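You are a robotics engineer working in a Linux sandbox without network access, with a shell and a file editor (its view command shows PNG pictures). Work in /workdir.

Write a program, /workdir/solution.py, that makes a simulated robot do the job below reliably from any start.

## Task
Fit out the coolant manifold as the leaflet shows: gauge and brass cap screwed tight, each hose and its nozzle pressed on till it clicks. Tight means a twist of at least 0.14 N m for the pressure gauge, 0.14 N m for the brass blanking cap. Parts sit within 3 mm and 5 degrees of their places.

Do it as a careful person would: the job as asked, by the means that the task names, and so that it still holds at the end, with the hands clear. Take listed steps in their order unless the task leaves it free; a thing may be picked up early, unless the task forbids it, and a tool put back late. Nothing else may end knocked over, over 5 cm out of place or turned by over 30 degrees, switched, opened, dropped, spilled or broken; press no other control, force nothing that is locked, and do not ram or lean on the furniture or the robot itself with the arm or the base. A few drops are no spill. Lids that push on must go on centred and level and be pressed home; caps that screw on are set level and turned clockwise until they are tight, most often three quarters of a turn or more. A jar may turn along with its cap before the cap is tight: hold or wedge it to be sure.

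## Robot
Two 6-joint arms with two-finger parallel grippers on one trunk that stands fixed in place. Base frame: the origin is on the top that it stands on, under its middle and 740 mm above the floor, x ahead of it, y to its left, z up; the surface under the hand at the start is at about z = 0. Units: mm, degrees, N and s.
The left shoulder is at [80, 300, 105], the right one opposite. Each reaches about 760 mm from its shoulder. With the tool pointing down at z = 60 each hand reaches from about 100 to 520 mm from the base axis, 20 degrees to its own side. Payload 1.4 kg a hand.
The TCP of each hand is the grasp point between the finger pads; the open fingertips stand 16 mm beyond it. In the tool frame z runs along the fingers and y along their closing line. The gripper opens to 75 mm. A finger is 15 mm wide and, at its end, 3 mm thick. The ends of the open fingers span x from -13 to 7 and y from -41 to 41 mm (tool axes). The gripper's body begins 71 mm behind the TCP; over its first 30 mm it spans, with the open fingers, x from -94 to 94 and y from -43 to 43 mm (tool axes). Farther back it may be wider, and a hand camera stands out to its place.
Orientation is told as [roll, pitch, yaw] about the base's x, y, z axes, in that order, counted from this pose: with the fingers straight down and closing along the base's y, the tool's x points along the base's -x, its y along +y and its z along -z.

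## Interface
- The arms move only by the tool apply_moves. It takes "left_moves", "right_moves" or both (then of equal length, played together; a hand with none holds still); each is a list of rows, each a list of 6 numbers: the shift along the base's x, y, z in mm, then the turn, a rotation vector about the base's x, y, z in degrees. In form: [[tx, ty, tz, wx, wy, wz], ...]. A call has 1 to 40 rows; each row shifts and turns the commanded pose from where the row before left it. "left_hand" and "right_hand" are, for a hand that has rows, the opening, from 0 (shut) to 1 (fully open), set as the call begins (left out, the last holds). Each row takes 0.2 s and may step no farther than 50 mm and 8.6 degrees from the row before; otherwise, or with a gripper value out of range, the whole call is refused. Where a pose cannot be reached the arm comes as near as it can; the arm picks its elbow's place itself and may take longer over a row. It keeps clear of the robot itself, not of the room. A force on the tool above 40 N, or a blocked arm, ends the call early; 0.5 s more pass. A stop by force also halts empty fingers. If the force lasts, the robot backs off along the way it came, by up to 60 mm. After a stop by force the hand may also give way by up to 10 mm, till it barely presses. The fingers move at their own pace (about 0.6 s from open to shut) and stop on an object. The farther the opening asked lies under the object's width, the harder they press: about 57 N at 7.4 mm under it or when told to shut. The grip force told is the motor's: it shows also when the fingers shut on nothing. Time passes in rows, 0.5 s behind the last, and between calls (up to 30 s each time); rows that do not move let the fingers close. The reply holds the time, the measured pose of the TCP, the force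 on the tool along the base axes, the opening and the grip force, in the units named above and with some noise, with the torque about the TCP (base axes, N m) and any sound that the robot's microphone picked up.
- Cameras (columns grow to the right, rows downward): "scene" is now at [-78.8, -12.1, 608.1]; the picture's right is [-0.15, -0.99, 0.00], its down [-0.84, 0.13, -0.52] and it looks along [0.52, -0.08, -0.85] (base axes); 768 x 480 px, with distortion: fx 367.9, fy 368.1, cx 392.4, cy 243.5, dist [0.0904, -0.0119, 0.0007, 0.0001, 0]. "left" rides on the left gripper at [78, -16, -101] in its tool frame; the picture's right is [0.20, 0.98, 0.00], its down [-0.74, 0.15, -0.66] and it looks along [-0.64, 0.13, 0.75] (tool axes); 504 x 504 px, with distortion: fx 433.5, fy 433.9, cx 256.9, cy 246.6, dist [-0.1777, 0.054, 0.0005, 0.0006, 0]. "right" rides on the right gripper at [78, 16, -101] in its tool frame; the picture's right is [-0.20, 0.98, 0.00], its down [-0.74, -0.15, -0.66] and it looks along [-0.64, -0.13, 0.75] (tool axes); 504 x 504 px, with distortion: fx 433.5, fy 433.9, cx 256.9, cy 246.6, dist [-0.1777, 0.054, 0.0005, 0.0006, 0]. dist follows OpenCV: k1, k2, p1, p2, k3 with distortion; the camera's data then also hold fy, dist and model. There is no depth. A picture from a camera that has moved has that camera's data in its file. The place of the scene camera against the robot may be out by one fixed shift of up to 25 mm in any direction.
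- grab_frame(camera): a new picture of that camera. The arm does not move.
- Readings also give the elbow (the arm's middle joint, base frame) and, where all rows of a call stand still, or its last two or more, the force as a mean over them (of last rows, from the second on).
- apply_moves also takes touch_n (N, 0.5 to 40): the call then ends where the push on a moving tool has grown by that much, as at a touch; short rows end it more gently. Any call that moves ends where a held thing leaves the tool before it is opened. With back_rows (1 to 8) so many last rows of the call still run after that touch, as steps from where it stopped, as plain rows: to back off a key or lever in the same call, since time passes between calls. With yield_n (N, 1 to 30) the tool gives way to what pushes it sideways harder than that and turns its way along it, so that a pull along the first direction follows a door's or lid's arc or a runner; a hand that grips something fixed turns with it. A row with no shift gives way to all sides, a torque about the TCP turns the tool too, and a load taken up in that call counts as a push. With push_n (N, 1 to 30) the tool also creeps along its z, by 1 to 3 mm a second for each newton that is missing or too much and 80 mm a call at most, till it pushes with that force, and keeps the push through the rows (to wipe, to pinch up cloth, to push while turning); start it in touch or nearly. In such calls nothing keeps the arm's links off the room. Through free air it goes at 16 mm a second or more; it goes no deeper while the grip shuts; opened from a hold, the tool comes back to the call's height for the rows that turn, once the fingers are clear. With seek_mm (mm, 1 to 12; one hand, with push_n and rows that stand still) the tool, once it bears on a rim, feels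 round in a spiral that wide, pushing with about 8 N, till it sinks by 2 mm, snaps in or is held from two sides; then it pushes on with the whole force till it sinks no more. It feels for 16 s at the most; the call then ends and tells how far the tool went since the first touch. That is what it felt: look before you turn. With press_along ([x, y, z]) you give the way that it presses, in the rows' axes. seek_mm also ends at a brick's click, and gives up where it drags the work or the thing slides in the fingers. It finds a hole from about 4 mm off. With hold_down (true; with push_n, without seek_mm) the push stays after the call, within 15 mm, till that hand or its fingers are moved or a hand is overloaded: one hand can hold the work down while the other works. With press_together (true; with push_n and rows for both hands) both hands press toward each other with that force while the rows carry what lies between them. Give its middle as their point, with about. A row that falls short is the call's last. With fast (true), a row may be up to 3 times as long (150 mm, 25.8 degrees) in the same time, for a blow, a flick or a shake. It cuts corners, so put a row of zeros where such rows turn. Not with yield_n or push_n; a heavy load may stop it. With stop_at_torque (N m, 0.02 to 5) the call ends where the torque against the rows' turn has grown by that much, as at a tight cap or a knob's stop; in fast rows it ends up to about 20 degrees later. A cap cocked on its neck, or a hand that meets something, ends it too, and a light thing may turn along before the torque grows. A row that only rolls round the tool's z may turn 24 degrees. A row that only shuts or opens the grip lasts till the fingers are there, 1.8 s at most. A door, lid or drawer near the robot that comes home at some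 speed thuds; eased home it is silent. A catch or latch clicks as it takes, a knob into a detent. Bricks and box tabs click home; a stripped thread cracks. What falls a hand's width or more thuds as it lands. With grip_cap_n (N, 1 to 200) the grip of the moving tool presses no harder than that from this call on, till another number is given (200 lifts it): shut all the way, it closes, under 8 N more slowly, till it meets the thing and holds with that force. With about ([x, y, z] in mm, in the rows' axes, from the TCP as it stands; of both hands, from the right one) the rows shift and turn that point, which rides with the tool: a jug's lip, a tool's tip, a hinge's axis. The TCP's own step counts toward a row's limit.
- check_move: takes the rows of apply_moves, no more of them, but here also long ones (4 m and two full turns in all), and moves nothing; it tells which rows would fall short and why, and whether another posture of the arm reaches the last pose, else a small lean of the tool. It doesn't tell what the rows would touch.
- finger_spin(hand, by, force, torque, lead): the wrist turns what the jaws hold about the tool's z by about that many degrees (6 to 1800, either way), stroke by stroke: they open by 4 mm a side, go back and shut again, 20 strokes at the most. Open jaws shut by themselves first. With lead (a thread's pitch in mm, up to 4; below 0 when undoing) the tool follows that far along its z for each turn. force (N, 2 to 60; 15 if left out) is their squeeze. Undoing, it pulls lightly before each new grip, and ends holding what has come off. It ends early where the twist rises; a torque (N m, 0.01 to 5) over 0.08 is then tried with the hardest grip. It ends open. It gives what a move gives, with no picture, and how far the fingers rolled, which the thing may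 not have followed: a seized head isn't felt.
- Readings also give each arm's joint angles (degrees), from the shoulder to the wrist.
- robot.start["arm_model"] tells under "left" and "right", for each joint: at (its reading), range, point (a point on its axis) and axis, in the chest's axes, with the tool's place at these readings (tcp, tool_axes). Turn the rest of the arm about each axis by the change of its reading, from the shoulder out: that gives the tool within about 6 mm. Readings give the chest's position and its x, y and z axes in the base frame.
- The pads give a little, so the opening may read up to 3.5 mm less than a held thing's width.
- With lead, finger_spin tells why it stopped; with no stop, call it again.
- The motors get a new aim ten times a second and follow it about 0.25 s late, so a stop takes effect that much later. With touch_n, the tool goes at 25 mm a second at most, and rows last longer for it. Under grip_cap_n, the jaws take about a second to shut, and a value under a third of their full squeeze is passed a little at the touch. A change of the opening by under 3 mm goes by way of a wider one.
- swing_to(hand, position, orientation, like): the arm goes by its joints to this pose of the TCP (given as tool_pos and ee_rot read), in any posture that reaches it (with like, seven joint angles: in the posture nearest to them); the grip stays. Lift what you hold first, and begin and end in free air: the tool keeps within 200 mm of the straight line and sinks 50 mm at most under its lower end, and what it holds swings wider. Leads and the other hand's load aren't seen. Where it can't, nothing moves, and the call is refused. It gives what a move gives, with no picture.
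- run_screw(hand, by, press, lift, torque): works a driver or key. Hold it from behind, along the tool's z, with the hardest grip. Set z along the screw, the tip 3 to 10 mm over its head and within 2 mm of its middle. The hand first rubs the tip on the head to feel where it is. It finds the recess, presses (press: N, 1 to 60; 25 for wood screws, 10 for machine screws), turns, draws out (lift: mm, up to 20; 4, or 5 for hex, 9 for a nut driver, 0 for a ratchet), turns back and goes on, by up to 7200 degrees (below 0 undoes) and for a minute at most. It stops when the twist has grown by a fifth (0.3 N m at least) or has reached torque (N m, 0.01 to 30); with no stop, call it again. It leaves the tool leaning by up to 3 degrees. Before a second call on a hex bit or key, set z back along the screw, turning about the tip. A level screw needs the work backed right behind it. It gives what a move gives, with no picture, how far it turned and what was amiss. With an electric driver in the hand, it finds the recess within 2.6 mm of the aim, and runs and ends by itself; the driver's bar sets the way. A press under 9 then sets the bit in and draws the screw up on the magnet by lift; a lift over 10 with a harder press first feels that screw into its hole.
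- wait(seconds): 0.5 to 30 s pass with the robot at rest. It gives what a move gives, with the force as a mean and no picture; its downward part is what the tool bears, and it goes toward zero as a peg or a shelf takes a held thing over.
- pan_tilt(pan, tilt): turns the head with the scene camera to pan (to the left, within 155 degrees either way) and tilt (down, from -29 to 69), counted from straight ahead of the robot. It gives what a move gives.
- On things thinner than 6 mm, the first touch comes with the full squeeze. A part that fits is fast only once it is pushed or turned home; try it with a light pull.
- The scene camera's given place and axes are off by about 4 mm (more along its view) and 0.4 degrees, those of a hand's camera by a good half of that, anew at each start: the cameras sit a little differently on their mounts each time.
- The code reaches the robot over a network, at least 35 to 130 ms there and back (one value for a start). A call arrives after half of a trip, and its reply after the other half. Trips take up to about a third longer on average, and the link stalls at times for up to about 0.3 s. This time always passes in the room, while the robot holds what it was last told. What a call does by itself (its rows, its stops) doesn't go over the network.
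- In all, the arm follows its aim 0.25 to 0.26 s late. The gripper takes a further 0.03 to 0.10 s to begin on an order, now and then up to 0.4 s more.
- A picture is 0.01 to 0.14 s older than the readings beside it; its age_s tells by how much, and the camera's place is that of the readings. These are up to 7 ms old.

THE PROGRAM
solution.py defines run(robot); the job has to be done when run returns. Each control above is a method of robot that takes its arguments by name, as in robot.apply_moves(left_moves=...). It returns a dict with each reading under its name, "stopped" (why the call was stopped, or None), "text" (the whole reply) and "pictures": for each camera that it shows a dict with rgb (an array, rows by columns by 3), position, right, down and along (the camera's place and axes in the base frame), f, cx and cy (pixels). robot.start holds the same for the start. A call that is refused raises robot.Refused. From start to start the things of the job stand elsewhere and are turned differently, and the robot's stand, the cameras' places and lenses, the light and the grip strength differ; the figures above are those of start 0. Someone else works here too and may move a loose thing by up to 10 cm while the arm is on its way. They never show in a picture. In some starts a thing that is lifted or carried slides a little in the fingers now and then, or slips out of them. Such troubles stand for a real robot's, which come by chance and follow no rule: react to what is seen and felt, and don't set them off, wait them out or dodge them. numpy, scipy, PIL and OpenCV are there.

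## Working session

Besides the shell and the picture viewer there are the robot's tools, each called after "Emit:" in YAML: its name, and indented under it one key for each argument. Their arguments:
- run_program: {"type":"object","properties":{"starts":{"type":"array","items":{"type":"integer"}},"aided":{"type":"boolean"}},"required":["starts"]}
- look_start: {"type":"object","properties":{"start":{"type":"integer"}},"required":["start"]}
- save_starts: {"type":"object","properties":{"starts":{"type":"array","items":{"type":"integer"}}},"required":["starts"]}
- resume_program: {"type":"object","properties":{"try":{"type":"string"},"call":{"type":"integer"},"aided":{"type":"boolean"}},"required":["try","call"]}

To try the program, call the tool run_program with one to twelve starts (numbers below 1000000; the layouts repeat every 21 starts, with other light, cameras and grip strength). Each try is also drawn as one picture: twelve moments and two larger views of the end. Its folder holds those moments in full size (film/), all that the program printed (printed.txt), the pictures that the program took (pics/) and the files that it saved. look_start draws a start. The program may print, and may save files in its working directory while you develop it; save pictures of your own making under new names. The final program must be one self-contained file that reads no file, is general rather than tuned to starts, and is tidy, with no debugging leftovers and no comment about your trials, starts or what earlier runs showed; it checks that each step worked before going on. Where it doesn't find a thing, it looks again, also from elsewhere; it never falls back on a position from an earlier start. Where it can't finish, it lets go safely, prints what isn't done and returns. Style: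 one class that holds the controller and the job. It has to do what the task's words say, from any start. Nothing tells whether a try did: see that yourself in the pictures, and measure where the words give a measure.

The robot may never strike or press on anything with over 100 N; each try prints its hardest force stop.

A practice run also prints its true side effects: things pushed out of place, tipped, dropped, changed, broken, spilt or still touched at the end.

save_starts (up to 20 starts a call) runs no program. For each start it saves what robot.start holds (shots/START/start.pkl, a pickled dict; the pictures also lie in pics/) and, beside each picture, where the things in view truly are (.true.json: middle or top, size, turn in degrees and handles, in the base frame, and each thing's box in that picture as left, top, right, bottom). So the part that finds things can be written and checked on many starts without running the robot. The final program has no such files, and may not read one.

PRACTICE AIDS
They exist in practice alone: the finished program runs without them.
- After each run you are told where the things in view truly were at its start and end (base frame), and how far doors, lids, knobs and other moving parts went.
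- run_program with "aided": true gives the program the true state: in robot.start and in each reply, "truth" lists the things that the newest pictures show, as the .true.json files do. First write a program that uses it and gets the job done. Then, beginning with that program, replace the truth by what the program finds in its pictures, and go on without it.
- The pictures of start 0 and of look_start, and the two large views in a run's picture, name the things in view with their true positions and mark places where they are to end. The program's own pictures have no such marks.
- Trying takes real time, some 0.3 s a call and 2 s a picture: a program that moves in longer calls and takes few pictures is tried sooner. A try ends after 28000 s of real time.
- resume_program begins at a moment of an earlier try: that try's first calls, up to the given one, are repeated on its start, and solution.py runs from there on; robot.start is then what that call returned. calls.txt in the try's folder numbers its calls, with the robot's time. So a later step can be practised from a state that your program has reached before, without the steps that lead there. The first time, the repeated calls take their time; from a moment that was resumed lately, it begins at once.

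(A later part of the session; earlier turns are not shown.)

```bash
cd /workdir && sed -n 1450,1975p solution.py
```

```text
        runs = np.array([np.cumprod(np.roll(free, -i)).sum() for i in range(len(free))])
        last = TURNS[runs.argmax()]
        return last + (runs.max() - 1) * (TURNS[1] - TURNS[0]), last

    @contextmanager
    def at_turn_of(self, thing, there=True):
        """Has the bench and the manifold as they will be when it is this part's turn."""
        loose, fitted = self.loose, self.fitted
        earlier = list(takewhile(lambda part: part.name != thing.part.name, PARTS))
        self.fitted = fitted + [seated(part) for part in earlier if not self.is_fitted(part)]
        self.loose = [thing] * there + [other for other in loose if not other.sure
                                        or other.part.name != thing.part.name and not self.is_fitted(other.part)]
        try:
            yield
        finally:
            self.loose, self.fitted = loose, fitted

    def direct(self, thing):
        """The grips with which the main arm can take a part straight to its seat, and the least cost."""
        part = thing.part
        if part.threaded and thing.pose[2, 2] < .99:
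            return [], BARRED
        with self.at_turn_of(thing):
            grips, cost = self.takings(self.main, thing, (0, 0) if part.threaded else (-85, 85), part.hold)
            if len(grips) and part.threaded:
                cost += BARRED * (np.subtract(*self.stroke(self.main, part, grips[0])) < 40)
            elif len(grips):
                cost += self.seatings(self.main, part, grips)[1].min(1) + 45 * has_fallen(thing)
        return best_first(grips, cost), cost.min(initial=BARRED)

    def berths(self, place):
        """A few bare spots where the main arm works well, not far from a place, and how a part is best laid there."""
        spots = self.random.uniform([-300, -350, 0], [200, 350, 0], (2000, 3))
        outward = (spots - self.main.stand[:3, 3]) * [1, 1, 0]
        room = np.min([on_map(self.clutter[LOW], spots), on_map(self.clutter[BULKY], spots) - 60,
                       on_map(self.clutter[TALL], spots) - 90, length(np.maximum(abs(spots) - [60, 145, 0], 0)),
                       length(spots - self.trunk(self.main)[0, :3]) - 130,
                       *(length((spots - middle_of(other))[:, :2]) - 25 for other in self.loose)], 0)
        cost = 300 * ramp(room, 70, 30) + 3 * np.maximum(abs(length(outward) - 270) - 80, 0) + length(spots - place) / 3
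        cost += 1e4 * (room < 25)
        for _ in range(4):
            best = cost.argmin()
            cost += 1e4 * (length(spots - spots[best]) < 60)
            yield Bag(spot=spots[best], along=unit(np.cross(Z, outward[best])), onward=0, detour=30)

    def shift(self, arm, thing, berths):
        """The arm's cheapest way to put a part on one of these berths, with the cost of going on from there."""
        part, best = thing.part, Bag(cost=np.inf)
        holds = {"blue": [(part.hold[0], part.height - 14)], "orange": [part.hold, (part.height - 9, part.height - 4)]}
        for heights in holds.get(part.colour, [part.hold]):
            grips, cost = self.takings(arm, thing, (-180, 180) if has_fallen(thing) else (-60, 66), heights)
            for berth in berths if len(grips) else ():
                total = cost[:16] + [self.restings(arm, part, grip, berth)[1].min(initial=BARRED) for grip in grips[:16]]
                if total.min() + berth.onward < best.cost - 3:
                    best = Bag(do=self.relocate, arm=arm, thing=thing, grips=best_first(grips[:16], total), berth=berth,
                               cost=total.min() + berth.onward)
        return best

    def lay_for_standing(self, part, berth, berths):
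        """The berth with the better way round to lay a part on it, and what it then costs to stand it up elsewhere."""
        others, ways = [Bag(**{**vars(other), "detour": BARRED}) for other in berths if other is not berth], []
        for along in (berth.along, -berth.along):
            thing = lying(part, resting_pose(part, swing(X, along) @ turn(part.falls_to[90] * Y), berth.spot))
            with self.at_turn_of(thing):
                cost = self.shift(self.main, thing, others).cost
            ways.append(Bag(spot=berth.spot, along=along, onward=0, detour=12 + min(cost, 50)))
        return min(ways, key=lambda way: way.detour)

    def removal(self, thing, limit):
        """A way to put a part on a handier spot that costs less than the limit; or None.

        A part that cannot be stood there at once is first laid so that it can be stood up next.
        """
        berths, best = list(self.berths(middle_of(thing))), None
        for berth in berths:
            berth.onward, berth.detour = self.direct(standing(thing.part, berth.spot))[1], BARRED
        for lay in (False, True):
            if lay and limit > (20 if has_fallen(thing) else 60):
                berths = [self.lay_for_standing(thing.part, berth, berths) for berth in berths]
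            elif lay:
                break
            for arm in (self.main, self.other(self.main)):
                move = self.shift(arm, thing, berths)
                if move.cost < limit:
                    best, limit = move, move.cost - 18
        return best

    def pushes(self, arm, thing, shift):
        """Series of tool poses in which the shut fingers come down behind a part and shift it, and their costs.

        Where there is no room behind it, the fingertips feel their way onto its far shoulder.
        """
        part, way, axis = thing.part, unit(shift), thing.pose[:3, 2]
        *angles, gap, height = self.random.uniform([-180, -30, -110, -3, 4], [180, 55, 110, 14, 10], (3000, 5)).T
        behind = abs(way @ axis) * part.height / 2 + length(np.cross(way, axis)) * part.radius + gap
        tips = middle_of(thing) * [1, 1, 0] - np.outer(behind, way) + np.outer(height, Z)
        steps = np.array([45 * Z, 20 * Z, 0 * Z, shift / 2, shift, shift + 45 * Z])
        poses = frame(tool_rotation(*angles)[:, None], tips[:, None] + steps) @ frame(position=-FINGERTIP * Z)
        likely = np.flatnonzero(joint_room(arm, joints_for(arm, poses[:, 2])) > 3)[:300]
        poses, gap = poses[likely], gap[likely]
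        feeling = self.strain(arm, poses, 0, tips=False) + 4 * abs(gap) + 30 * (poses[:, 2, :3, 2] @ way).clip(max=0) ** 2 + 25
        return poses, np.minimum(self.strain(arm, poses, 0) + abs(gap - 11) / 2, feeling)

    def sweep(self, thing):
        """A way to push a part that no hand can grip to where one can, or at least nearer; or None."""
        part, best, limit = thing.part, None, 1.5 * BARRED
        for shift in np.vstack([45 * circle(8), 100 * circle(8)]):
            trail = moved(shifted(thing.pose, np.outer([0, .2, .6, 1], shift)), part_balls(part))
            with self.at_turn_of(thing, there=False):
                gaps = np.array(self.things_gaps(trail, trail)[2:] + [on_map(self.clutter[LOW], trail).min(-1) - 6])
                if (gaps < np.minimum(gaps[:, :1] - 1, 1)).any():
                    continue
                ways = [(arm, *self.pushes(arm, thing, shift)) for arm in self.arms]
            arm, poses, cost = min(ways, key=lambda way: way[2].min(initial=BARRED))
            pushed = lying(part, shifted(thing.pose, shift))
            far = length(middle_of(pushed) - self.main.stand[:3, 3])
            total = cost.min(initial=BARRED) + max(far - 300, 0) / 12 + 30 * ramp(gaps[:, -1].min(), 30, 0)
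            if total < limit and (cost < BARRED).any():
                with self.at_turn_of(pushed):
                    total += min(self.takings(each, pushed, (-180, 180), part.hold)[1].min(initial=45) for each in self.arms)
                if total < limit:
                    best, limit = Bag(do=self.rake, arm=arm, thing=thing, poses=best_first(poses, cost), pushed=pushed), total
        return best

    def clearing(self, thing):
        """A move that frees a part which no hand can grip: of a loose part round it or its seat, or a push; or None."""
        loose, ends, ranks = self.loose, np.array([middle_of(thing), thing.part.seat]), []
        for other in loose:
            distance = length(ends - middle_of(other)).min()
            if other.sure and other is not thing and distance < 130:
                self.loose = [it for it in loose if it is not other]
                ranks.append((self.direct(thing)[1] >= BARRED and not self.removal(thing, BARRED), distance, other))
                self.loose = loose
        for doubtful, _, other in sorted(ranks, key=lambda rank: rank[:2]):
            move = None if doubtful and has_fallen(thing) else self.removal(other, BARRED)
            if move:
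                return move
        return self.sweep(thing)

    # ------------------------------------------------------------ handling

    def sight_again(self, arm, thing, near):
        """Looks at the part ahead of the fingers, and gives its pose as the arm's readings have it.

        Where the picture is not plain, it can only nudge what the earlier look has told.
        """
        view = self.hand_view(arm)
        self.veil_known(view, self.fitted + self.loose, thing)
        family = next(name for name, parts in FAMILIES.items() if any(part is thing.part for part in parts))
        evidence, again = evidence_for(view, family), Bag(**vars(thing))
        fit_resting(view, again, (14, 9, 6, 4, 3, 2))
        grade(view, evidence, again, 1)
        if clarity(again) < 1.3 and again.match < .8 and not near:
            allowed = length(floor_of(view, middle_of(thing)[2]) - middle_of(thing)) < 45
            found = find_parts(view, family, [thing.part], allowed, True)
            again = max([again] + found, key=clarity)
        if clarity(again) < 1.25 or again.shown < .65:
            fit = fit_part(view, thing.part, thing.pose, (.6, .6, .2, .3, .3, .3), (6, 4, 3, 2))
            again.pose = fit.pose
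            grade(view, evidence, again, 1)
            if again.shown > .15 and again.fill < 0 and fit.share < .5:
                raise Setback("it is not where it was")
        axis = again.pose[:3, 2]
        if axis @ thing.pose[:3, 2] < .85:
            thing.sure, thing.looks = False, thing.looks[-2:]
            raise Setback("it lies otherwise than it seemed")
        thing.pose = frame(swing(thing.pose[:3, 2], axis) @ thing.pose[:3, :3], again.pose[:3, 3])
        return inverse(view.drift) @ thing.pose

    def grasp(self, arm, thing, grips):
        """Closes the fingers on a part with the first of these grips that can be reached."""
        part = thing.part
        self.park(self.other(arm))
        self.act(arm, STILL[:1], opening_for(part))
        self.failed_grips.append(thing.pose @ grips[0])
        grip = grips[self.travel(arm, joints_for(arm, way_in(part, thing.pose, grips, lifted)))]
        self.failed_grips[-1] = thing.pose @ grip
        for near, back in enumerate((16, 0)):
            pose = thing.pose if self.is_fitted(part) else self.sight_again(arm, thing, near)
            goal = pose @ grip @ frame(position=-back * Z)
            if self.glide(arm, goal, 8, touch_n=9) and length((self.tool(arm) - goal)[:3, 3]) > 5:
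                raise Setback("the fingers met something")
            self.settle(arm, goal, 1.3)
        self.act(arm, STILL[:1], 0)
        narrowest = 2 * np.interp(carry(grip, [PINCH])[0, 2] + 5, *part.profile.T[::-1])
        if not max(narrowest - 5, SHUT) < self.opening(arm) < 2 * part.radius + 2.5:
            raise Setback("the fingers did not close on it")
        self.failed_grips.pop()
        spread = 1.5, .7, 1.5, .5, .6 if thing.stands else 4, .5
        arm.held = Bag(part=part, pose=inverse(grip), spread=spread, clicked=False)

    def pick(self, arm, thing, grips):
        self.grasp(arm, thing, grips)
        self.forget(thing)
        goal = lifted(self.tool(arm))
        self.glide(arm, shifted(self.tool(arm), 15 * Z), 8)
        self.glide(arm, goal, 8, 2)
        self.check_hold(arm, self.hand_view(arm))
        if carry(inverse(arm.held.pose), [PINCH])[0, 2] > thing.part.height:
            raise Setback("it has slid and hangs by its top")

    def check_hold(self, arm, view):
        """Sees how the part sits between the fingers. It is taken to have sunk, or turned, only if that shows plainly."""
        held, part = arm.held, arm.held.part
        if not self.holds(arm):
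            arm.held = None
            raise Setback("it slipped out of the fingers")
        own = Bag(**{**vars(view), "pose": true_mount(arm, arm.calibration), "depth": view.depth.copy()})
        alike = [moved(inverse(view.tool) @ other.pose, part_balls(other.part) + [0, 0, 0, 2])
                 for other in self.loose + self.fitted if other.sure and other.part.colour == part.colour]
        veil(own, np.vstack([hand_balls(arm, self.opening(arm)), *alike]))
        own.depth[(own.depth < FAR) | manifold_mask(view, SPIGOT_BLOCKS * (part.colour == "orange"))] = 0
        steady = fit_part(own, part, held.pose, held.spread, (7, 4, 3, 2, 2))
        fits = [steady, fit_part(own, part, steady.pose, (.8, .5, .8, .3, .4, .3), (7, 4, 3, 2, 2))]
        pinch = frame(position=PINCH)
        sunk = shifted(held.pose, np.outer([0, -4, -8, 4], view.tool[2, :3]))
        turned = nudged(pinch, SLIPS) @ inverse(pinch) @ held.pose
        for poses, spread in (sunk, (3, .8, 3, .3, .4, .3)), (turned, (4, 1, 4, 1, 6, 1)):
            fits.append(max((fit_part(own, part, pose, spread, (10, 6, 4, 3, 2, 2)) for pose in poses), key=coverage))
        held.pose = next(fit.pose for fit in fits if 1.2 * coverage(fit) + 5 >= max(map(coverage, fits)))
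        held.spread = np.full(6, .1)

    def bring(self, arm, poses):
        """Carries the held part over the first of these poses that can be reached, and gives that pose."""
        tools = poses @ inverse(arm.held.pose)
        return poses[self.travel(arm, joints_for(arm, np.stack([raised(tools), tools], 1)))]

    def line_up(self, arm, gap):
        """Brings the held part upright to this gap above what it goes on, by eye."""
        part = arm.held.part
        for attempt in range(4):
            view = self.hand_view(arm)
            self.check_hold(arm, view)
            seat = part.seat
            if part.base:
                base = next(thing for thing in self.fitted if thing.part is part.base)
                self.veil_known(view, self.fitted, base)
                fit = fit_part(view, base.part, base.pose, (2, 2, 1, .7, .7, .7))
                if fit.share > .6:
                    seat = carry(fit.pose, [part.seat - base.part.seat])[0]
            now = view.tool @ arm.held.pose
            wanted = aligned(now, Z, seat + (OVERLAP + gap) * Z)
            if length(step_between(now, wanted) * [1, 1, .4, .5, .5, .5]) < 1.3:
                break
            goal = inverse(view.drift) @ wanted @ inverse(arm.held.pose)
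            self.glide(arm, goal, 8)
            self.settle(arm, goal)
        return seat - (view.drift @ self.tool(arm) - self.tool(arm))[:3, 3]

    def foot(self, arm):
        return (self.tool(arm) @ arm.held.pose)[:3, 3]

    def ease(self, arm, axis=Z):
        """Takes the strain off the held part and puts its axis right, for the arm bends as it presses."""
        for _ in range(7):
            now, force = self.tool(arm) @ arm.held.pose, self.force(arm)
            if length(force) < 3 and angle_between(now[:3, 2], axis) < .8:
                break
            goal = aligned(now, axis, now[:3, 3] + .8 * force * (length(force) > 2)) @ inverse(arm.held.pose)
            self.glide(arm, goal, 8, 2)

    def let_go(self, arm, axis=Z):
        """Opens, and draws the fingers back the way they point."""
        part, grip = arm.held.part, inverse(arm.held.pose)
        self.ease(arm, axis)
        self.act(arm, STILL[:1], opening_for(part))
        arm.held = None
        self.glide(arm, self.tool(arm) @ frame(position=-standoff(part, grip) * Z), 8, 2)

    def set_down(self, arm, berth):
        part = arm.held.part
        pose = self.bring(arm, best_first(*self.restings(arm, part, inverse(arm.held.pose), berth, 24)))
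        self.check_hold(arm, self.hand_view(arm))
        goal = aligned(self.tool(arm) @ arm.held.pose, pose[:3, 2], pose[:3, 3] + 7 * Z) @ inverse(arm.held.pose)
        if not self.glide(arm, goal, 8, touch_n=8):
            self.settle(arm, goal, 1.5)
        self.act(arm, STILL[:10], push_n=3, press_along=DOWN)
        lies = part.falls_to[int(angle_between(pose[:3, 2], Z))]
        self.loose.append(lying(part, pose) if lies else standing(part, self.foot(arm) * [1, 1, 0]))
        self.let_go(arm, pose[:3, 2])

    def relocate(self, move):
        self.pick(move.arm, move.thing, move.grips)
        self.set_down(move.arm, move.berth)

    def rake(self, move):
        arm = move.arm
        self.park(self.other(arm))
        self.act(arm, STILL[:1], 0)
        poses = move.poses[self.travel(arm, joints_for(arm, move.poses))]
        poses = inverse(self.hand_view(arm).drift) @ poses
        self.settle(arm, poses[0], 1.3)
        for pose in poses[2], poses[4]:
            self.glide(arm, pose, 8, touch_n=8)
        self.forget(move.thing)
        self.loose.append(move.pushed)
        self.glide(arm, shifted(self.tool(arm), 45 * Z), 8, 2)

    def press_on(self, arm):
        part = arm.held.part
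        poses, cost = self.seatings(arm, part, inverse(arm.held.pose)[None])
        self.bring(arm, best_first(poses, cost[0]))
        for attempt in range(4):
            self.line_up(arm, 3)
            self.act(arm, STILL[:15], push_n=15 + 2 * attempt, press_along=DOWN, **seeking(attempt))
            if not arm.held.clicked:
                self.ease(arm)
            if not arm.held.clicked:
                self.glide(arm, shifted(self.tool(arm), 12 * Z), 8, 2)
            if arm.held.clicked:
                return
        raise Setback("it does not click")

    def twist(self, arm, goal, angle, **options):
        """Turns the tool clockwise about the upright through the held part's seat, and sinks with the thread."""
        part = arm.held.part
        angles = np.linspace(0, angle, 2 + int(abs(angle) / 15))[1:]
        about = frame(position=part.seat)
        poses = about @ frame(turn(np.outer(-angles, Z)), np.outer(-angles * PITCH / 360, Z)) @ inverse(about) @ goal
        joints = joints_for(arm, np.concatenate([goal[None], poses]))
        return self.act(arm, self.rows_along(arm, joints[1:] - joints[0] + self.joints(arm)), **options)

    def screw_on(self, arm):
        part = arm.held.part
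        first, last = self.stroke(arm, part, inverse(arm.held.pose))
        first = min(first, last + 170)
        self.bring(arm, frame(turn(np.outer(np.arange(first, last + 20, -10), Z)), part.seat))
        for attempt in range(4):
            seat = self.line_up(arm, 2)
            self.act(arm, STILL[:12], push_n=5, press_along=DOWN, **seeking(attempt))
            if self.foot(arm)[2] < seat[2] + 6.2:
                break
            self.ease(arm)
            self.glide(arm, shifted(self.tool(arm), 10 * Z), 8, 2)
        else:
            raise Setback("it does not go on its nipple")
        grip, width, turned, slow = inverse(arm.held.pose), self.opening(arm), 0, 0

        def angle():
            """The part's turn on its seat, as the grip gives it, near the stroke."""
            now = (self.tool(arm) @ arm.held.pose)[:2, 0]
            return (np.degrees(np.arctan2(now[1], now[0])) - last + 90) % 360 + last - 90

        while turned < 1600:
            before = angle()
            if before < last + 4:
                self.ease(arm)
                self.act(arm, STILL[:1], opening_for(part))
                self.twist(arm, self.tool(arm), before - first)
                height = max(4.5 - turned * PITCH / 360, 0)
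                with suppress(Setback):
                    self.settle(arm, frame(turn(first * Z), seat + height * Z) @ grip, 1)
                self.act(arm, STILL[:1], 0)
                if abs(self.opening(arm) - width) > 3:
                    arm.held = None
                    raise Setback("it has come off its nipple")
                continue
            if slow:
                self.twist(arm, self.tool(arm), 3)
                self.act(arm, STILL[:2])
                torque = self.reading[arm.side + "_moment"][2]
                if torque > TIGHT and (turned > 500 or self.foot(arm)[2] < seat[2] + 2.5):
                    return
                if torque > TIGHT:
                    self.twist(arm, self.tool(arm), angle() - first, stop_at_torque=1)
                    raise Setback("it jams before it is down")
                slow = 6 if torque > .1 else slow - 1
            else:
                push = dict(push_n=4, press_along=DOWN) if turned < 60 else {}
                slow = 6 * bool(self.twist(arm, self.tool(arm), before - last, stop_at_torque=.14, **push))
            turned += max(before - angle(), 1)
        raise Setback("it does not get tight")

    # ------------------------------------------------------------ checking the work

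    def fills(self, view, thing, poses):
        """For each pose of a part on the manifold: the pixels with its colour, and all its pixels in sight."""
        self.veil_known(view, self.fitted + self.loose, thing)
        view.depth[view.depth > length(middle_of(thing) - view.pose[:3, 3])] = FAR
        shown = (view.depth == FAR).astype(np.float32)
        images = shown * view.maps[thing.part.colour], shown
        masks = [silhouette(view, thing.part, pose, 1) for pose in poses]
        return np.array([[(patch(image, corner, mask.shape) * mask.clip(0)).sum() for mask, corner in masks] for image in images])

    def presence(self, thing, views):
        """How fully a part's seat shows its colour, and the pose that explains that best.

        The first is nan where the pictures do not tell, as with brass on brass.
        """
        poses = frame(turn(LEANS if thing.part.base else LEANS[:1]), thing.part.seat)
        coloured, shown = sum(self.fills(view, thing, poses) for view in views)
        best = np.argmax(2 * coloured - shown)
        return coloured[best] / shown[best] if shown[best] > 200 and thing.part is not CAP else np.nan, poses[best]

    def axis_of(self, thing, views):
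        """A nozzle's axis. Each picture tells only how it leans across the line of sight."""
        normals = list(.15 * thing.pose[:3, :2].T)
        for view in views:
            self.fills(view, thing, [])
            fit = fit_part(view, thing.part, thing.pose, (2, 2, 2, 5, 5, 5))
            if fit.share > .6 and fit.good > 30:
                normals.append(unit(np.cross(thing.part.seat - view.pose[:3, 3], fit.pose[:3, 2])))
        normals = np.array(normals)
        return unit(np.r_[np.linalg.lstsq(normals[:, :2], -normals[:, 2], rcond=None)[0], 1])

    def review(self):
        """Looks at the work from three sides; notes which parts have come off and how the nozzles lean."""
        self.act(self.main, STILL[:1], 75)
        views = [self.look_at(115 * Z, towards=turn(angle * Z) @ X) for angle in (45, 0, -45)]
        for thing in list(self.fitted):
            share, thing.pose = self.presence(thing, views)
            if share < .35:
                self.fitted = [other for other in self.fitted if thing.part.name not in
                               (other.part.name, other.part.base and other.part.base.name)]
            elif thing.part.base:
                thing.pose = frame(swing(Z, self.axis_of(thing, views)), thing.part.seat)
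        return True

    def leaning(self):
        return [thing for thing in self.fitted if angle_between(thing.pose[:3, 2], Z) > 3]

    def straighten(self, thing):
        """Stands a nozzle upright on its ball, and presses it home again."""
        self.grasp(self.main, thing, self.takings(self.main, thing, (0, 66), thing.part.hold)[0])
        self.ease(self.main)
        self.act(self.main, STILL[:10], push_n=12, press_along=DOWN)
        self.let_go(self.main)
        thing.pose = seated(thing.part).pose

    # ------------------------------------------------------------ the whole job

    def fetch(self, part):
        """Finds a part and the grips that take it to its seat; first moves it, or what is in the way, if need be."""
        for tries_left in range(5, -1, -1):
            thing = self.locate(part)
            grips, cost = self.direct(thing)
            move = self.removal(thing, cost - 8) if cost > 15 and tries_left else None
            if not move and len(grips):
                return thing, grips
            move = move or tries_left and self.clearing(thing)
            if not move:
                break
            if move.arm.sights:
                move.do(move)
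            else:
                self.learn_arm(move.arm)
        raise Setback("no hand can get at it")

    def fit(self, part):
        """Takes a part from the bench to its seat, and sees that it stays there."""
        arm, thing = self.main, seated(part)
        self.pick(arm, *self.fetch(part))
        (self.screw_on if part.threaded else self.press_on)(arm)
        self.fitted.append(thing)
        self.let_go(arm)
        if not part.threaded and self.presence(thing, [self.hand_view(arm)])[0] < .25:
            self.fitted.pop()
            raise Setback("it did not stay on")

    def is_caught(self, arm):
        """Whether the held part is on its seat and does not come away with a light pull."""
        near = length(self.foot(arm) - arm.held.part.seat) < 15
        return self.is_fitted(arm.held.part) or near and self.glide(arm, raised(self.tool(arm)), 8, touch_n=12)

    def put_away(self, arm):
        """Sets the held part down on a bare spot or, failing that, lowers it till it touches."""
        for berth in self.berths(self.tool(arm)[:3, 3]):
            with suppress(*self.troubles):
                if self.holds(arm):
                    self.set_down(arm, berth)
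        if self.holds(arm):
            self.glide(arm, shifted(self.tool(arm), (10 - self.tool(arm)[2, 3]) * Z), 8, touch_n=5)

    def recover(self):
        """After a setback: nothing stays in the fingers, and they come clear."""
        for arm in self.arms:
            with suppress(*self.troubles):
                if self.holds(arm) and not self.is_caught(arm):
                    self.put_away(arm)
            held, arm.held = arm.held, None
            with suppress(*self.troubles):
                if self.tool(arm)[2, 3] < 200:
                    self.act(arm, STILL[:1], opening_for(held.part) if held else max(self.opening(arm), 30))
                    self.glide(arm, self.tool(arm) @ frame(position=-40 * Z), 8, 2)

    def attempt(self, step, *arguments):
        """Does a step; if it fails, says why and makes the hands ready to go on."""
        try:
            return step(*arguments)
        except self.troubles as trouble:
            print(f"Setback in {step.__name__}: {trouble}")
            self.recover()

    def assemble(self, tries):
        """Fits what is missing, in the leaflet's order. Hoses hem the arm in, so later parts are first put handy."""
        for index, part in enumerate(PARTS):
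            if part is LONG_HOSE and not self.is_fitted(part):
                for later in PARTS[index + 1:]:
                    if not self.is_fitted(later):
                        self.attempt(self.fetch, later) or self.attempt(self.fetch, later)
            for _ in range(tries):
                ready = not part.base or self.is_fitted(part.base)
                if ready and not self.is_fitted(part) and self.failed_searches.count(part.name) < 3:
                    self.attempt(self.fit, part)

    def work(self):
        if self.attempt(self.begin):
            for tries in (12, 3, 1, 0, 0):
                self.assemble(tries)
                for thing in self.leaning():
                    self.attempt(self.straighten, thing)
                if self.attempt(self.review) and len(self.fitted) == len(PARTS) and not self.leaning():
                    break
            for arm in self.arms:
                self.attempt(self.park, arm)
        faults = [part.name + " not fitted" for part in PARTS if not self.is_fitted(part)]
        faults += [thing.part.name + " not upright" for thing in self.leaning()]
        print("Not done: " + ", ".join(faults) if faults else "The manifold is fitted out.")


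def run(robot):
    Job(robot).work()
```

```bash
cd /workdir && cat dev/t53.py; echo ------; cat dev/vw.py; echo ------; cat dev/dbg.py; echo -----; cat dev/wrapper.py; echo -----; cat dev/chaos.py; echo ----; cat dev/sum.sh dev/story.sh; ls runs | tail -25; nproc
```

```text
"""t53.py RUN name x y z [maxk]: what the finder makes of a part at this base position, in all views that show it"""
from det import *
r=sys.argv[1]; V=load(r); j=job_for(V); c=carry(world_of(V),[list(map(float,sys.argv[3:6]))])[0]; c[2]=float(sys.argv[5]); ims=[]; print('world',c)
fams={'gauge':['dial','case']}.get(sys.argv[2],[sys.argv[2]]); k0,k1=map(int,sys.argv[6:8])
for k,d in list(enumerate(V))[k0:k1]:
    v=view_of(d); close=d['kind']!='scene'; j.veil_known(v,[])
    if not close: j.map_bench(v); j.veil_known(v,[])
    if not in_sight(v,c+10*circle(4),420 if close else 2000).all() or len(ims)>=14: continue
    floor=floor_of(v,15); room=np.min([on_map(j.clutter[h],floor) for h in (BULKY,TALL)],0)
    allowed=(room>-8)&(length(floor-v.pose[:3,3])<(420 if close else 1100))
    F=[t for f in fams for t in find_parts(v,f,FAMILIES[f],allowed,close)]
    print(k,d['kind'],'room %.0f'%min(on_map(j.clutter[h],c[None])[0] for h in (BULKY,TALL)),*[brief(t) for t in F if length(middle_of(t)-c)<40],'|',sum(length(middle_of(t)-c)>=40 for t in F))
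    im,A=crop(v,c,60,200,close); cv2.putText(im,str(k),(4,18),0,.6,(0,255,255),2)
    e=cv2.warpAffine(((evidence_for(v,fams[-1])+1)*127).astype(np.uint8),A,(200,200))[...,None].repeat(3,2); ims.append(np.vstack([im,e]))
while len(ims)%7: ims.append(0*ims[0])
cv2.imwrite('/workdir/tmp/m.png',np.vstack([np.hstack(ims[i:i+7]) for i in range(0,len(ims),7)]))
------
"""vw.py RUN k1 k2 ... [-full]: views with the fits drawn in"""
from dbg import *
def draw(d,size=500,full=False,label=''):
    v=view_of(d); im=image(v); N=d['view'] if not full else d['view']
    hand=d['kind']!='scene'
    if N and not full:
        P=np.vstack([n[0] for n in N]); P=P[((P>0)&(P<504)).all(1)]; c=(P.min(0)+P.max(0))/2; h=max(np.ptp(P,axis=0).max()/2+15,60)
    else: c=np.array(im.shape[1::-1])/2; h=c.max()
    k=size/2/h*(-1 if hand else 1); A=np.array([[k,0,size/2-k*c[0]],[0,k,size/2-k*c[1]]])
    im=cv2.warpAffine(im,A,(size,size),flags=cv2.INTER_CUBIC if abs(k)>1 else cv2.INTER_AREA)
    for model,found in N[-2:]:
        for x in model@A[:,:2].T+A[:,2]: cv2.circle(im,tuple((x*4).round().astype(int)),4,(0,255,0),-1,cv2.LINE_AA,2)
        for x in found@A[:,:2].T+A[:,2]: cv2.circle(im,tuple((x*4).round().astype(int)),4,(255,0,255),-1,cv2.LINE_AA,2)
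    cv2.putText(im,label,(4,18),0,.6,(0,255,255),2); return im
if __name__=='__main__':
    a=[x for x in sys.argv[1:] if x[0]!='-']; full='-full' in sys.argv; ims=[]
    for x in a:
        if not x.isdigit() or len(x)==3 and x[0]=='0': V=load(x); continue
        ims.append(draw(V[int(x)],500 if len(a)<8 else 380,full,x))
    n=3 if len(a)<8 else 4
    while len(ims)%n and len(ims)>n: ims.append(0*ims[0])
    cv2.imwrite('/workdir/tmp/m.png',np.vstack([np.hstack(ims[i:i+n]) for i in range(0,len(ims),n)]))
------
import pickle,sys,time,os,traceback,zlib
import sol
from sol import *
np.set_printoptions(precision=1,suppress=True,linewidth=220)
class Spy:
    def __init__(s,robot):
        s.r=robot; s.start=robot.start; s.Refused=robot.Refused; s.n=0; s.truth={}; s.job=None; s.f=open('log.txt','w'); s.note(robot.start); s.t0=time.time()
    def note(s,r):
        for t in r.get('truth',[]): s.truth[t['name']]=t
    def log(s,*a): print(*a,file=s.f,flush=True)
    def __getattr__(s,name):
        def call(**k):
            r=getattr(s.r,name)(**k); s.n+=1; s.note(r)
            if name=='apply_moves' and r['stopped'] and 'torque' not in r['stopped']: s.log('STOPPED',r['stopped'][:160])
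            if name=='grab_frame': s.picture=r['pictures'][k['camera']]; s.seen=r.get('truth',[])
            elif name=='check_move':
                if 'short' in r['text']: s.log(s.n,'check',r['text'][:200].replace('\n',' '))
            elif name=='apply_moves':
                a=s.job.arms['right_moves' in k]; side=a.side; s.job.reading=r; T=s.job.tool(a)
                extra=[l for l in r['text'].split('\n') if not l.startswith(('left_','right_','chest','time_s','head')) and 'joints allow' not in l and l]
                opts={x:(np.round(y,2).tolist()) for x,y in k.items() if 'moves' not in x}
                s.log(' ',s.n,side[0],len(k[side+'_moves']),opts or '','t',r['time_s'],'p',T[:3,3],*(('up',np.degrees((T@a.held.pose)[:2,2])) if a.held else ()),'F',s.job.force(a),'M',r[side+'_moment'],'o',r[side+'_opening'],r[side+'_gripper_force'],[e[:70] for e in extra] or '')
            return r
        return call
FIT_PART=sol.fit_part; GRADE=sol.grade
def brief(t):
    m=middle_of(t); return f"{t.part.name[:4].upper() if t.sure else t.part.name[:4]}{'' if t.stands and t.pose[2,2]>0 else '~%d'%angle_between(t.pose[:3,2],Z)}{'^' if t.stands and m[2]-t.part.height/2>7 else ''}({m[0]:.0f},{m[1]:.0f}|{t.score:.1f})"
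def gr(g): return 'lean %.0f h %.0f'%(angle_between(g[:3,2],-Z)*np.sign(-g[2,0]),carry(g,[PINCH])[0,2])
class DebugJob(Job):
    def __init__(s,robot):
        s.spy=Spy(robot); s.spy.job=s; super().__init__(s.spy); s.views=[]; s.log=s.spy.log; s.mode=None; sol.fit_part=s.spy_fit; sol.grade=s.spy_grade; s.grades=[]
    def spy_grade(s,view,ev,t,scale):
        r=GRADE(view,ev,t,scale)
        if s.mode=='again' and scale==1: s.grades.append('share %.2f match %.2f shown %.2f fill %.2f |'%(t.share,t.match,t.shown,t.fill))
        return r
    def keep(s,v,kind,**k):
        p=dict(s.spy.picture); p['rgb']=cv2.imencode('.jpg',p['rgb'],[1,98,cv2.IMWRITE_JPEG_SAMPLING_FACTOR,cv2.IMWRITE_JPEG_SAMPLING_FACTOR_444])[1]
        s.views.append(dict(p=p,pose=v.pose,robot=v.robot,kind=kind,n=s.spy.n,truth=s.spy.seen,alltruth=dict(s.spy.truth),toworld=s.toworld(s.main),view=v.__dict__.setdefault('notes',[]),**k))
    def toworld(s,arm): return shifted(arm.stand,arm.calibration[FOOT])@inverse(arm.root)
    def scene_view(s):
        v=super().scene_view()
        if v: s.keep(v,'scene'); s.log(s.spy.n,'scene',len(s.views)-1)
        return v
    def hand_view(s,arm):
        c=arm.calibration.copy(); v=super().hand_view(arm)
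        q=s.joints(arm); pred=true_tool(arm,q,c)@true_mount(arm,c)
        s.log(s.spy.n,'view',len(s.views),arm.side,'placed' if v.placed else '-',step_between(pred,v.pose) if v.placed else '')
        s.keep(v,arm.side,tool=v.tool,opening=s.opening(arm),q=q,placed=v.placed,tag=getattr(s,'tag',None)); return v
    def note(s,found):
        super().note(found); s.log('   found',' '.join(brief(t) for t in found)); s.log('   loose',' '.join(brief(t) for t in s.loose))
    def locate(s,part):
        s.log('==== LOCATE',part.name); s.state(f'st{s.spy.n}.pkl'); return super().locate(part)
    def direct(s,thing):
        t0=time.time(); r=super().direct(thing)
        s.log('DIRECT' if any(thing is t for t in s.loose) else '   spot',brief(thing),len(r[0]),'cost %.1f'%r[1],gr(r[0][0]) if len(r[0]) else '','%.1fs'%(time.time()-t0)); return r
    def removal(s,thing,limit):
        t0=time.time(); r=super().removal(thing,limit)
        s.log('REMOVAL',brief(thing),*((r.arm.side,len(r.grips),gr(r.grips[0]),'to',r.berth.spot,'cost %.0f detour %.0f'%(r.cost,r.berth.detour)) if r else ('none',)),'%.1fs'%(time.time()-t0)); return r
    def sweep(s,thing):
        t0=time.time(); r=super().sweep(thing)
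        s.log('REMOVAL sweep',brief(thing),*((r.arm.side,len(r.poses),'to',middle_of(r.pushed)) if r else ('none',)),'%.1fs'%(time.time()-t0)); return r
    def grasp(s,arm,thing,grips):
        super().grasp(arm,thing,grips); s.log('   grasped',gr(inverse(arm.held.pose)))
    def set_down(s,arm,spot):
        p=arm.held.part; super().set_down(arm,spot); s.log('SET DOWN',brief(s.loose[-1]))
    def stroke(s,*a):
        r=super().stroke(*a); s.main.held and s.log('   stroke',r); return r
    def check_hold(s,arm,view):
        before=arm.held.pose; s.mode='hand'; s.fits=[]
        try: super().check_hold(arm,view)
        finally: s.mode=None
        f,own=next(x for x in s.fits if x[0].pose is arm.held.pose); eye=carry(inverse(f.pose),[own.pose[:3,3]])[0]; b=max(s.fits[6:],key=lambda x:coverage(x[0]))[0]; c=max(s.fits[2:6],key=lambda x:coverage(x[0]))[0]
        view.notes.append((project(own,carry(f.pose,part_edges(arm.held.part,eye)[0][3][:,:3])),f.hits))
        s.log('   hold' if f is s.fits[0][0] else '   EASED' if f is s.fits[1][0] else '   SLID' if f is c else '   SLID-TURNED',coverage(s.fits[0][0]),'%.2f'%s.fits[0][0].share,coverage(s.fits[1][0]),coverage(c),coverage(b),step_between(before,b.pose)[[0,2,4]],step_between(before,arm.held.pose)[[0,2,4]],'foot',(view.tool@arm.held.pose)[:3,3],s.truly(arm.held.part))
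    def truly(s,part):
        t=s.spy.truth.get(NAMES[part.name]); return ('true',t['centre'],t['tilt'],t['yaw']) if t else ''
    def sight_again(s,arm,thing,near):
        before=thing.pose; s.mode='again'
        s.grades=[]
        try: r=super().sight_again(arm,thing,near)
        finally: s.mode=None; s.log('   grades',*[s.grades[i] for i in sorted({0,len(s.grades)-1})])
        s.log('   again',step_between(before,thing.pose),thing.pose[:3,3]); return r
    def line_up(s,*a):
        s.mode='base'; r=super().line_up(*a); s.mode=None; return r
    def presence(s,thing,views):
        r=super().presence(thing,views); s.log('PRESENT' if not r[0]<.5 else 'GONE',thing.part.name,len(views),'%.2f'%r[0],np.degrees(r[1][:2,2]),s.truly(thing.part)); return r
    def axis_of(s,thing,views):
        s.mode='axis'; s.fits=[]; r=super().axis_of(thing,views); s.mode=None
        for f,v in s.fits:
            s.log('   axisfit',f.good,'%.2f'%f.share,f.pose[:3,3]-thing.part.seat,np.degrees(f.pose[:2,2]))
            v.notes.append((project(v,carry(f.pose,part_edges(thing.part,carry(inverse(f.pose),[v.pose[:3,3]])[0])[0][3][:,:3])),f.hits))
        s.log('AXIS',thing.part.name,np.degrees(r[:2]),s.truly(thing.part)); return r
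    def screw_on(s,arm):
        s.turned=0; super().screw_on(arm); s.log('TIGHT turned',round(s.turned),'foot',s.foot(arm),s.reading[arm.side+'_moment'])
    def twist(s,arm,goal,angle,**k):
        a=s.tool(arm); r=super().twist(arm,goal,angle,**k)
        if angle>0: s.turned+=(-step_between(a,s.tool(arm))[5]+90)%360-90
        return r
    def recover(s):
        e=sys.exc_info()[1]; s.log('SETBACK',repr(e) if isinstance(e,Setback) else traceback.format_exc()); s.state(f'st{s.spy.n}.pkl'); super().recover()
    def spy_fit(s,view,part,pose,*a,**k):
        f=FIT_PART(view,part,pose,*a,**k)
        if s.mode in('hand','axis'): s.fits.append((f,view))
        elif s.mode or s.main.held:
            eye=carry(inverse(f.pose),[view.pose[:3,3]])[0]
            view.notes.append((project(view,carry(f.pose,part_edges(part,eye)[0][3][:,:3])),f.hits))
            if s.mode!='again': s.log('   fit',s.mode,part.name[:5],f.good,'%.2f'%f.share,step_between(pose,f.pose))
        return f
    def save(s):
        pickle.dump(s.views,open('views.pkl','wb')); s.log('real time',round(time.time()-s.spy.t0),'cpu',round(time.process_time()),'MB',__import__('resource').getrusage(0).ru_maxrss//1024)
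    def state(s,name):
        d={k:v for k,v in s.__dict__.items() if k not in('spy','robot','views','log','reading','troubles','fits','begin')}
        pickle.dump(d,open(name,'wb')); s.log('STATE',name,'call',s.spy.n)
    def restore(s,name):
        s.__dict__.update(pickle.load(open(name,'rb')))
        s.__dict__.pop('begin',None); isinstance(s.__dict__.get('leaning'),list) and s.__dict__.pop('leaning')
        for t in s.loose: t.__dict__.setdefault('sight',-Z)
        for t in s.loose+s.fitted+[a.held for a in s.arms if a.held]: t.part=FALLEN_GAUGE if t.part.name==GAUGE.name and t.pose[2,2]<.9 and any(t is x for x in s.loose) else next(p for p in PARTS if p.name==t.part.name)
def load(run):
    import glob
    V=pickle.load(open((glob.glob(f'/workdir/runs/{run}/views.pkl')+glob.glob(f'/workdir/runs/{run}*/views.pkl'))[0],'rb'))
    return V
def view_of(d):
    p=dict(d['p']); p['rgb']=cv2.imdecode(p['rgb'],1); v=make_view(p,d['pose']); v.robot=d['robot']; return v
def image(v,flip=False):
    im=(np.clip(v.rgb/220,0,1)**.8*255).astype(np.uint8)[...,::-1].copy(); return im[::-1,::-1].copy() if flip else im
NAMES={p.name:n for p,n in zip(PARTS,["pressure gauge","brass blanking cap","long coolant hose","medium coolant hose","short coolant hose","needle nozzle","shower nozzle","wide nozzle"])}

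DATA=[f'020_start{i}' for i in range(1,11)]+[f'021_start{i}' for i in range(11,21) if i!=14]
def crop(v,point,half,size,flip=False):
    c=project(v,np.array([point],float))[0]; h=half*v.lens[0,0]/length(v.pose[:3,3]-point); k=size/2/h*(-1 if flip else 1)
    A=np.array([[k,0,size/2-k*c[0]],[0,k,size/2-k*c[1]]]); return cv2.warpAffine(image(v),A,(size,size),flags=cv2.INTER_CUBIC),A

def debug_run(robot,state=None,then=None):
    j=DebugJob(robot)
    try:
        if state: j.restore(state); j.begin=lambda:True
        (then or DebugJob.work)(j)
    except Exception: j.log(traceback.format_exc()); print(traceback.format_exc()[-600:])
    j.save()

def offline(run,state):
    """A job as it stood at a state of a run, both arms parked, on a kinematic stand-in."""
    from fake import Fake
    k=int(run.split('start')[1])%21; j=DebugJob(Fake(k)); j.log=j.spy.log=lambda *a:print(*a)
    for a in j.arms:
        T=a.root@forward(a,PARKED)[0]; j.spy.r.r[a.side+'_tool_pos']=T[:3,3]; j.spy.r.r[a.side+'_ee_rot']=Rotation.from_matrix(T[:3,:3]@TOOL_DOWN).as_euler('xyz',degrees=True)
    j.reading=j.spy.r.r; j.restore(f'/workdir/runs/{run}/{state}.pkl'); j.state=lambda n:None
    if j.slant is None:
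        from det import job_for
        V=load(run); m=job_for(V)
        for d in V:
            if d['kind']=='scene' and d['n']<=int(state[2:]): m.map_bench(view_of(d))
        j.clutter.update({h:m.clutter[h] for h in (BULKY,TALL,FOREIGN)}); j.slant=m.slant
    return j
-----
import sys; sys.path.insert(0,'/workdir/dev')
from dbg import *
def run(robot): debug_run(robot)
-----
from dbg import *
class Chaos(DebugJob):
    """practice only: lets parts fall at random moments of a carry"""
    P=.5
    def travel(s,arm,goals):
        r=s.__dict__.setdefault('luck',np.random.default_rng(int(abs(s.spy.start['left_tool_pos'][0])*100)+s.spy.n)); d=s.__dict__.setdefault('drops',[])
        s.armed=bool(arm.held) and arm.held.part.name not in d and len(d)<4 and r.random()<s.P
        try: return super().travel(arm,goals)
        finally: s.armed=False
    def act(s,arm,rows,opening=None,**k):
        if getattr(s,'armed',False):
            s.armed=False; s.drops.append(arm.held.part.name); i=int(s.luck.integers(0,len(rows)-1))
            if i: super().act(arm,rows[:i])
            s.log('CHAOS',arm.held.part.name,'row',i,'of',len(rows),'foot',s.foot(arm),'tilt %.0f'%angle_between((s.tool(arm)@arm.held.pose)[:3,2],Z))
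            super().act(arm,np.vstack([rows[i:i+3],STILL[:2]]),s.opening(arm)+4); super().act(arm,STILL[:1],0)
            s.reading['stopped']='chaos'; return 'chaos'
        return super().act(arm,rows,opening,**k)
    def locate(s,part):
        try: return super().locate(part)
        finally: s.log('TRULY',part.name,s.truly(part))
def chaos_run(robot):
    j=Chaos(robot)
    try: j.work()
    except Exception: j.log(traceback.format_exc()); print(traceback.format_exc()[-600:])
    j.save()
----
# sum.sh RUN : short account of each try of a run
for d in $(ls -d /workdir/runs/$1 /workdir/runs/$1_* 2>/dev/null); do echo "#### $(basename $d) $(tail -1 $d/log.txt) slid $(grep -c SLID $d/log.txt)"; grep -h "SETBACK\|GONE\|Error\|REMOVAL\|leant\|force" $d/log.txt | sed "s/('true', //; s/ nozzle//; s/SETBACK Setback//; s/ t [0-9].* o / /" | cut -c1-130 | uniq -c | head -${2:-14}; grep -h "TIGHT" $d/log.txt | cut -d' ' -f3 | xargs echo turned; grep -h AXIS $d/log.txt | sed "s/('true', //; s/ nozzle//; s/AXIS //; s/\.0//g; s/, -*[0-9]*)$//" | tail -3 | xargs -d'\n' echo; tail -1 $d/printed.txt; done
# story.sh RUN FROM_PATTERN N : the decisions after a line
awk -v p="$2" '$0~p{f=1} f' /workdir/runs/$1/log.txt | grep -E "CHAOS|SETBACK|TRULY|STOPPED|REMOVAL|SET DOWN|^DIRECT|grasped|grades|SLID|GONE|TIGHT|snap" | sed "s/('true', //; s/SETBACK Setback//; s/\.0,/,/g; s/ [0-9.]*s$//; s/; the commanded.*//; s/stopped in row//; s/ nozzle//; s/ p \[.*o / /" | grep -v "stopped: chaos" | cut -c1-130 | uniq -c | sed 's/^ *1 //' | head -$3
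041_start95
041_start96
041_start97
041_start98
041_start99
042_start103
042_start104
042_start105
042_start106
042_start107
042_start108
042_start109
042_start110
042_start111
042_start112
042_start113
042_start114
043_start115
043_start116
043_start117
043_start118
043_start119
043_start120
043_start121
043_start122
2
```

```bash
cd /workdir/dev && python t53.py 043_start115 blue 393 -155 26 85 180 2>&1 | tail -20; cat det.py; sed -n 1,60p t47.py
```

```text
world [51.4 66.4 26. ]
88 scene room 107 medi(41,67|0.7) | 2
89 right room 107 medi~96(73,65|1.4) | 2
90 right room 107 long~88(54,71|1.2) | 2
91 right room 107 shor~80(78,68|1.1) | 1
92 right room 107 long~76(56,52|1.2) | 1
93 scene room 107 medi(41,67|0.7) | 2
94 right room 107 medi~80(68,69|1.4) | 2
95 scene room 107 medi(41,67|0.8) | 2
96 right room 107 medi~84(68,70|1.4) | 2
101 right room 107 medi~99(71,55|1.0) | 2
102 right room 107 | 2
104 right room 107 medi~82(67,63|1.4) | 1
105 scene room 104 medi~89(60,59|0.8) | 2
106 scene room 108 medi(40,65|0.8) | 2
from dbg import *
from mont import mont
def job_for(V):
    j=Job.__new__(Job); j.covered,j.strewn,j.bare,j.paper,j.seen=np.zeros((5,*MAP_CELLS.shape[:2]),bool); j.fitted=[]; j.loose=[]; j.map_bench(view_of(V[0])); return j
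def world_of(V):
    if 'W' not in V[0]:
        F=job_for(V).parts_in(view_of(V[0]),False); W=V[-1]['toworld']; B=np.array([middle_of(t) for t in F])
        A=carry(W,[t['centre'] for t in V[0]['truth'] if t['name'] in NAMES.values()])
        for _ in range(3):
            D=B[None]-A[:,None]; D=D[np.arange(len(A)),length(D).argmin(1)]; s=np.median(D,0)*[1,1,0]; A+=s; W=shifted(W,s)
        V[0]['W']=W
    return V[0]['W']
def truths(V,d):
    W=world_of(V); T={**V[-1]['alltruth'],**d['alltruth']}; out={}
    for p in PARTS:
        t=T.get(NAMES[p.name])
        if t: c=carry(W,[t['centre']])[0]; c[2]=t['centre'][2]; out[p.name]=(c,t['tilt'])
    return out
def desc(t): return f"{t.part.name[:5]}{'' if t.stands else '~%d'%angle_between(t.pose[:3,2],Z)}{'^' if t.stands and t.pose[2,3]>5 else ''}"
if __name__=='__main__':
  for r in DATA:
    V=load(r); j=job_for(V); t0=time.time(); F=j.parts_in(view_of(V[0]),False); tr=truths(V,V[0]); s=''; used=set()
    for n,(c,tilt) in tr.items():
        near=[(length(middle_of(t)-c),i) for i,t in enumerate(F) if t.part.colour==next(p for p in PARTS if p.name==n).colour]
        d,i=min(near,default=(99,0))
        if d>28: s+=f' MISS:{n[:5]}'; continue
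        used.add(i); t=F[i]; s+=f" {desc(t)}{'' if t.part.name==n else '!='+n[:5]}:{t.match:.1f}"+(f'({d:.0f})' if d>17 else '')
    print(r[9:],'%.1fs'%(time.time()-t0),s,'|',' '.join(f'{desc(t)}:{t.match:.1f}{middle_of(t)[:2].round()}' for i,t in enumerate(F) if i not in used))
"""synthetic drops: plans the chain of moves offline"""
from dbg import *
import glob
def stage(run,part):
    L=open(f'/workdir/runs/{run}/log.txt').read().split('\n')
    i=[i for i,l in enumerate(L) if l=='==== LOCATE '+part.name][-1]; return L[i+1].split()[1][:-4]
def drop(j,part,r):
    j.loose=[t for t in j.loose if t.part.name!=part.name and t.sure]
    while 1:
        c=np.r_[r.normal(0,80),r.normal(part.seat[1]*.5,130),0]; tilts=[t for t in np.flatnonzero(np.bincount(part.falls_to)>25) if t]
        t=lying(FALLEN_GAUGE if part is GAUGE else part,resting_pose(part,turn(r.uniform(0,360)*Z)@turn(r.choice(tilts)*Y),c)); b=moved(t.pose,part_balls(part))
        t.stands=t.pose[2,2]<-.99
        if min([block_gap(b,*k) for k in MANIFOLD_BLOCKS]+[part_gap(b,o) for o in j.loose])>0 and min(on_map(j.clutter[h],b[None]).min() for h in (LOW,TALL))>8 and on_map(j.clutter[BULKY],b[None]).min()>-5 and length((b[:,:3]-j.main.stand[:3,3])[:,:2]).min()>80: break
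    j.loose.append(t); return t
def chain(j,t):
    out=[]; part=t.part
    for left in range(4,-1,-1):
        g,c=j.direct(t); m=j.removal(t,c-8) if c>15 and left else None
        if not m and len(g): return out+['direct %.0f %s'%(c,gr(g[0])[5:])],True
        m=m or j.clearing(t)
        if m and hasattr(m,'pushed'):
            out.append('%s rake %s'%(m.arm.side[0],(m.pushed.pose-t.pose)[:2,3].round())); t.pose=m.pushed.pose; continue
        if not m: return out+['STUCK'],False
        j.forget(m.thing); p=m.thing.part; pose=best_first(*j.restings(m.arm,p,m.grips[0],m.berth))[0]; rest=p.falls_to[int(angle_between(pose[:3,2],Z))]
        h=unit(pose[:3,2]*[1,1,0]); new=lying(p,resting_pose(p,swing(X,h)@turn(rest*Y),m.berth.spot)) if rest else standing(GAUGE if p is FALLEN_GAUGE else p,m.berth.spot)
        j.loose.append(new); out.append('%s%s %s>%d(%.0f)'%(m.arm.side[0],'' if m.thing is t else p.name[:4],gr(m.grips[0]).split()[1],rest,m.cost))
        if m.thing is t: t=new
    return out+['OUT'],False
if __name__=='__main__':
  for seed in eval(sys.argv[1]):
    r=np.random.default_rng(seed); run='041_start%d'%r.choice([92,93,94,95,96,97,98,99,100,101,102]); part=PARTS[seed%8]
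    j=offline(run,stage(run,part)); j.log=lambda *a:0; t=drop(j,part,r); s=brief(t); t0=time.time(); ax=t.pose[:2,2]
    print(seed,run[9:],s[:-5]+')','%d'%np.degrees(np.arctan2(ax[1],ax[0])),*chain(j,t)[0],'%.0fs'%(time.time()-t0),flush=True)
```

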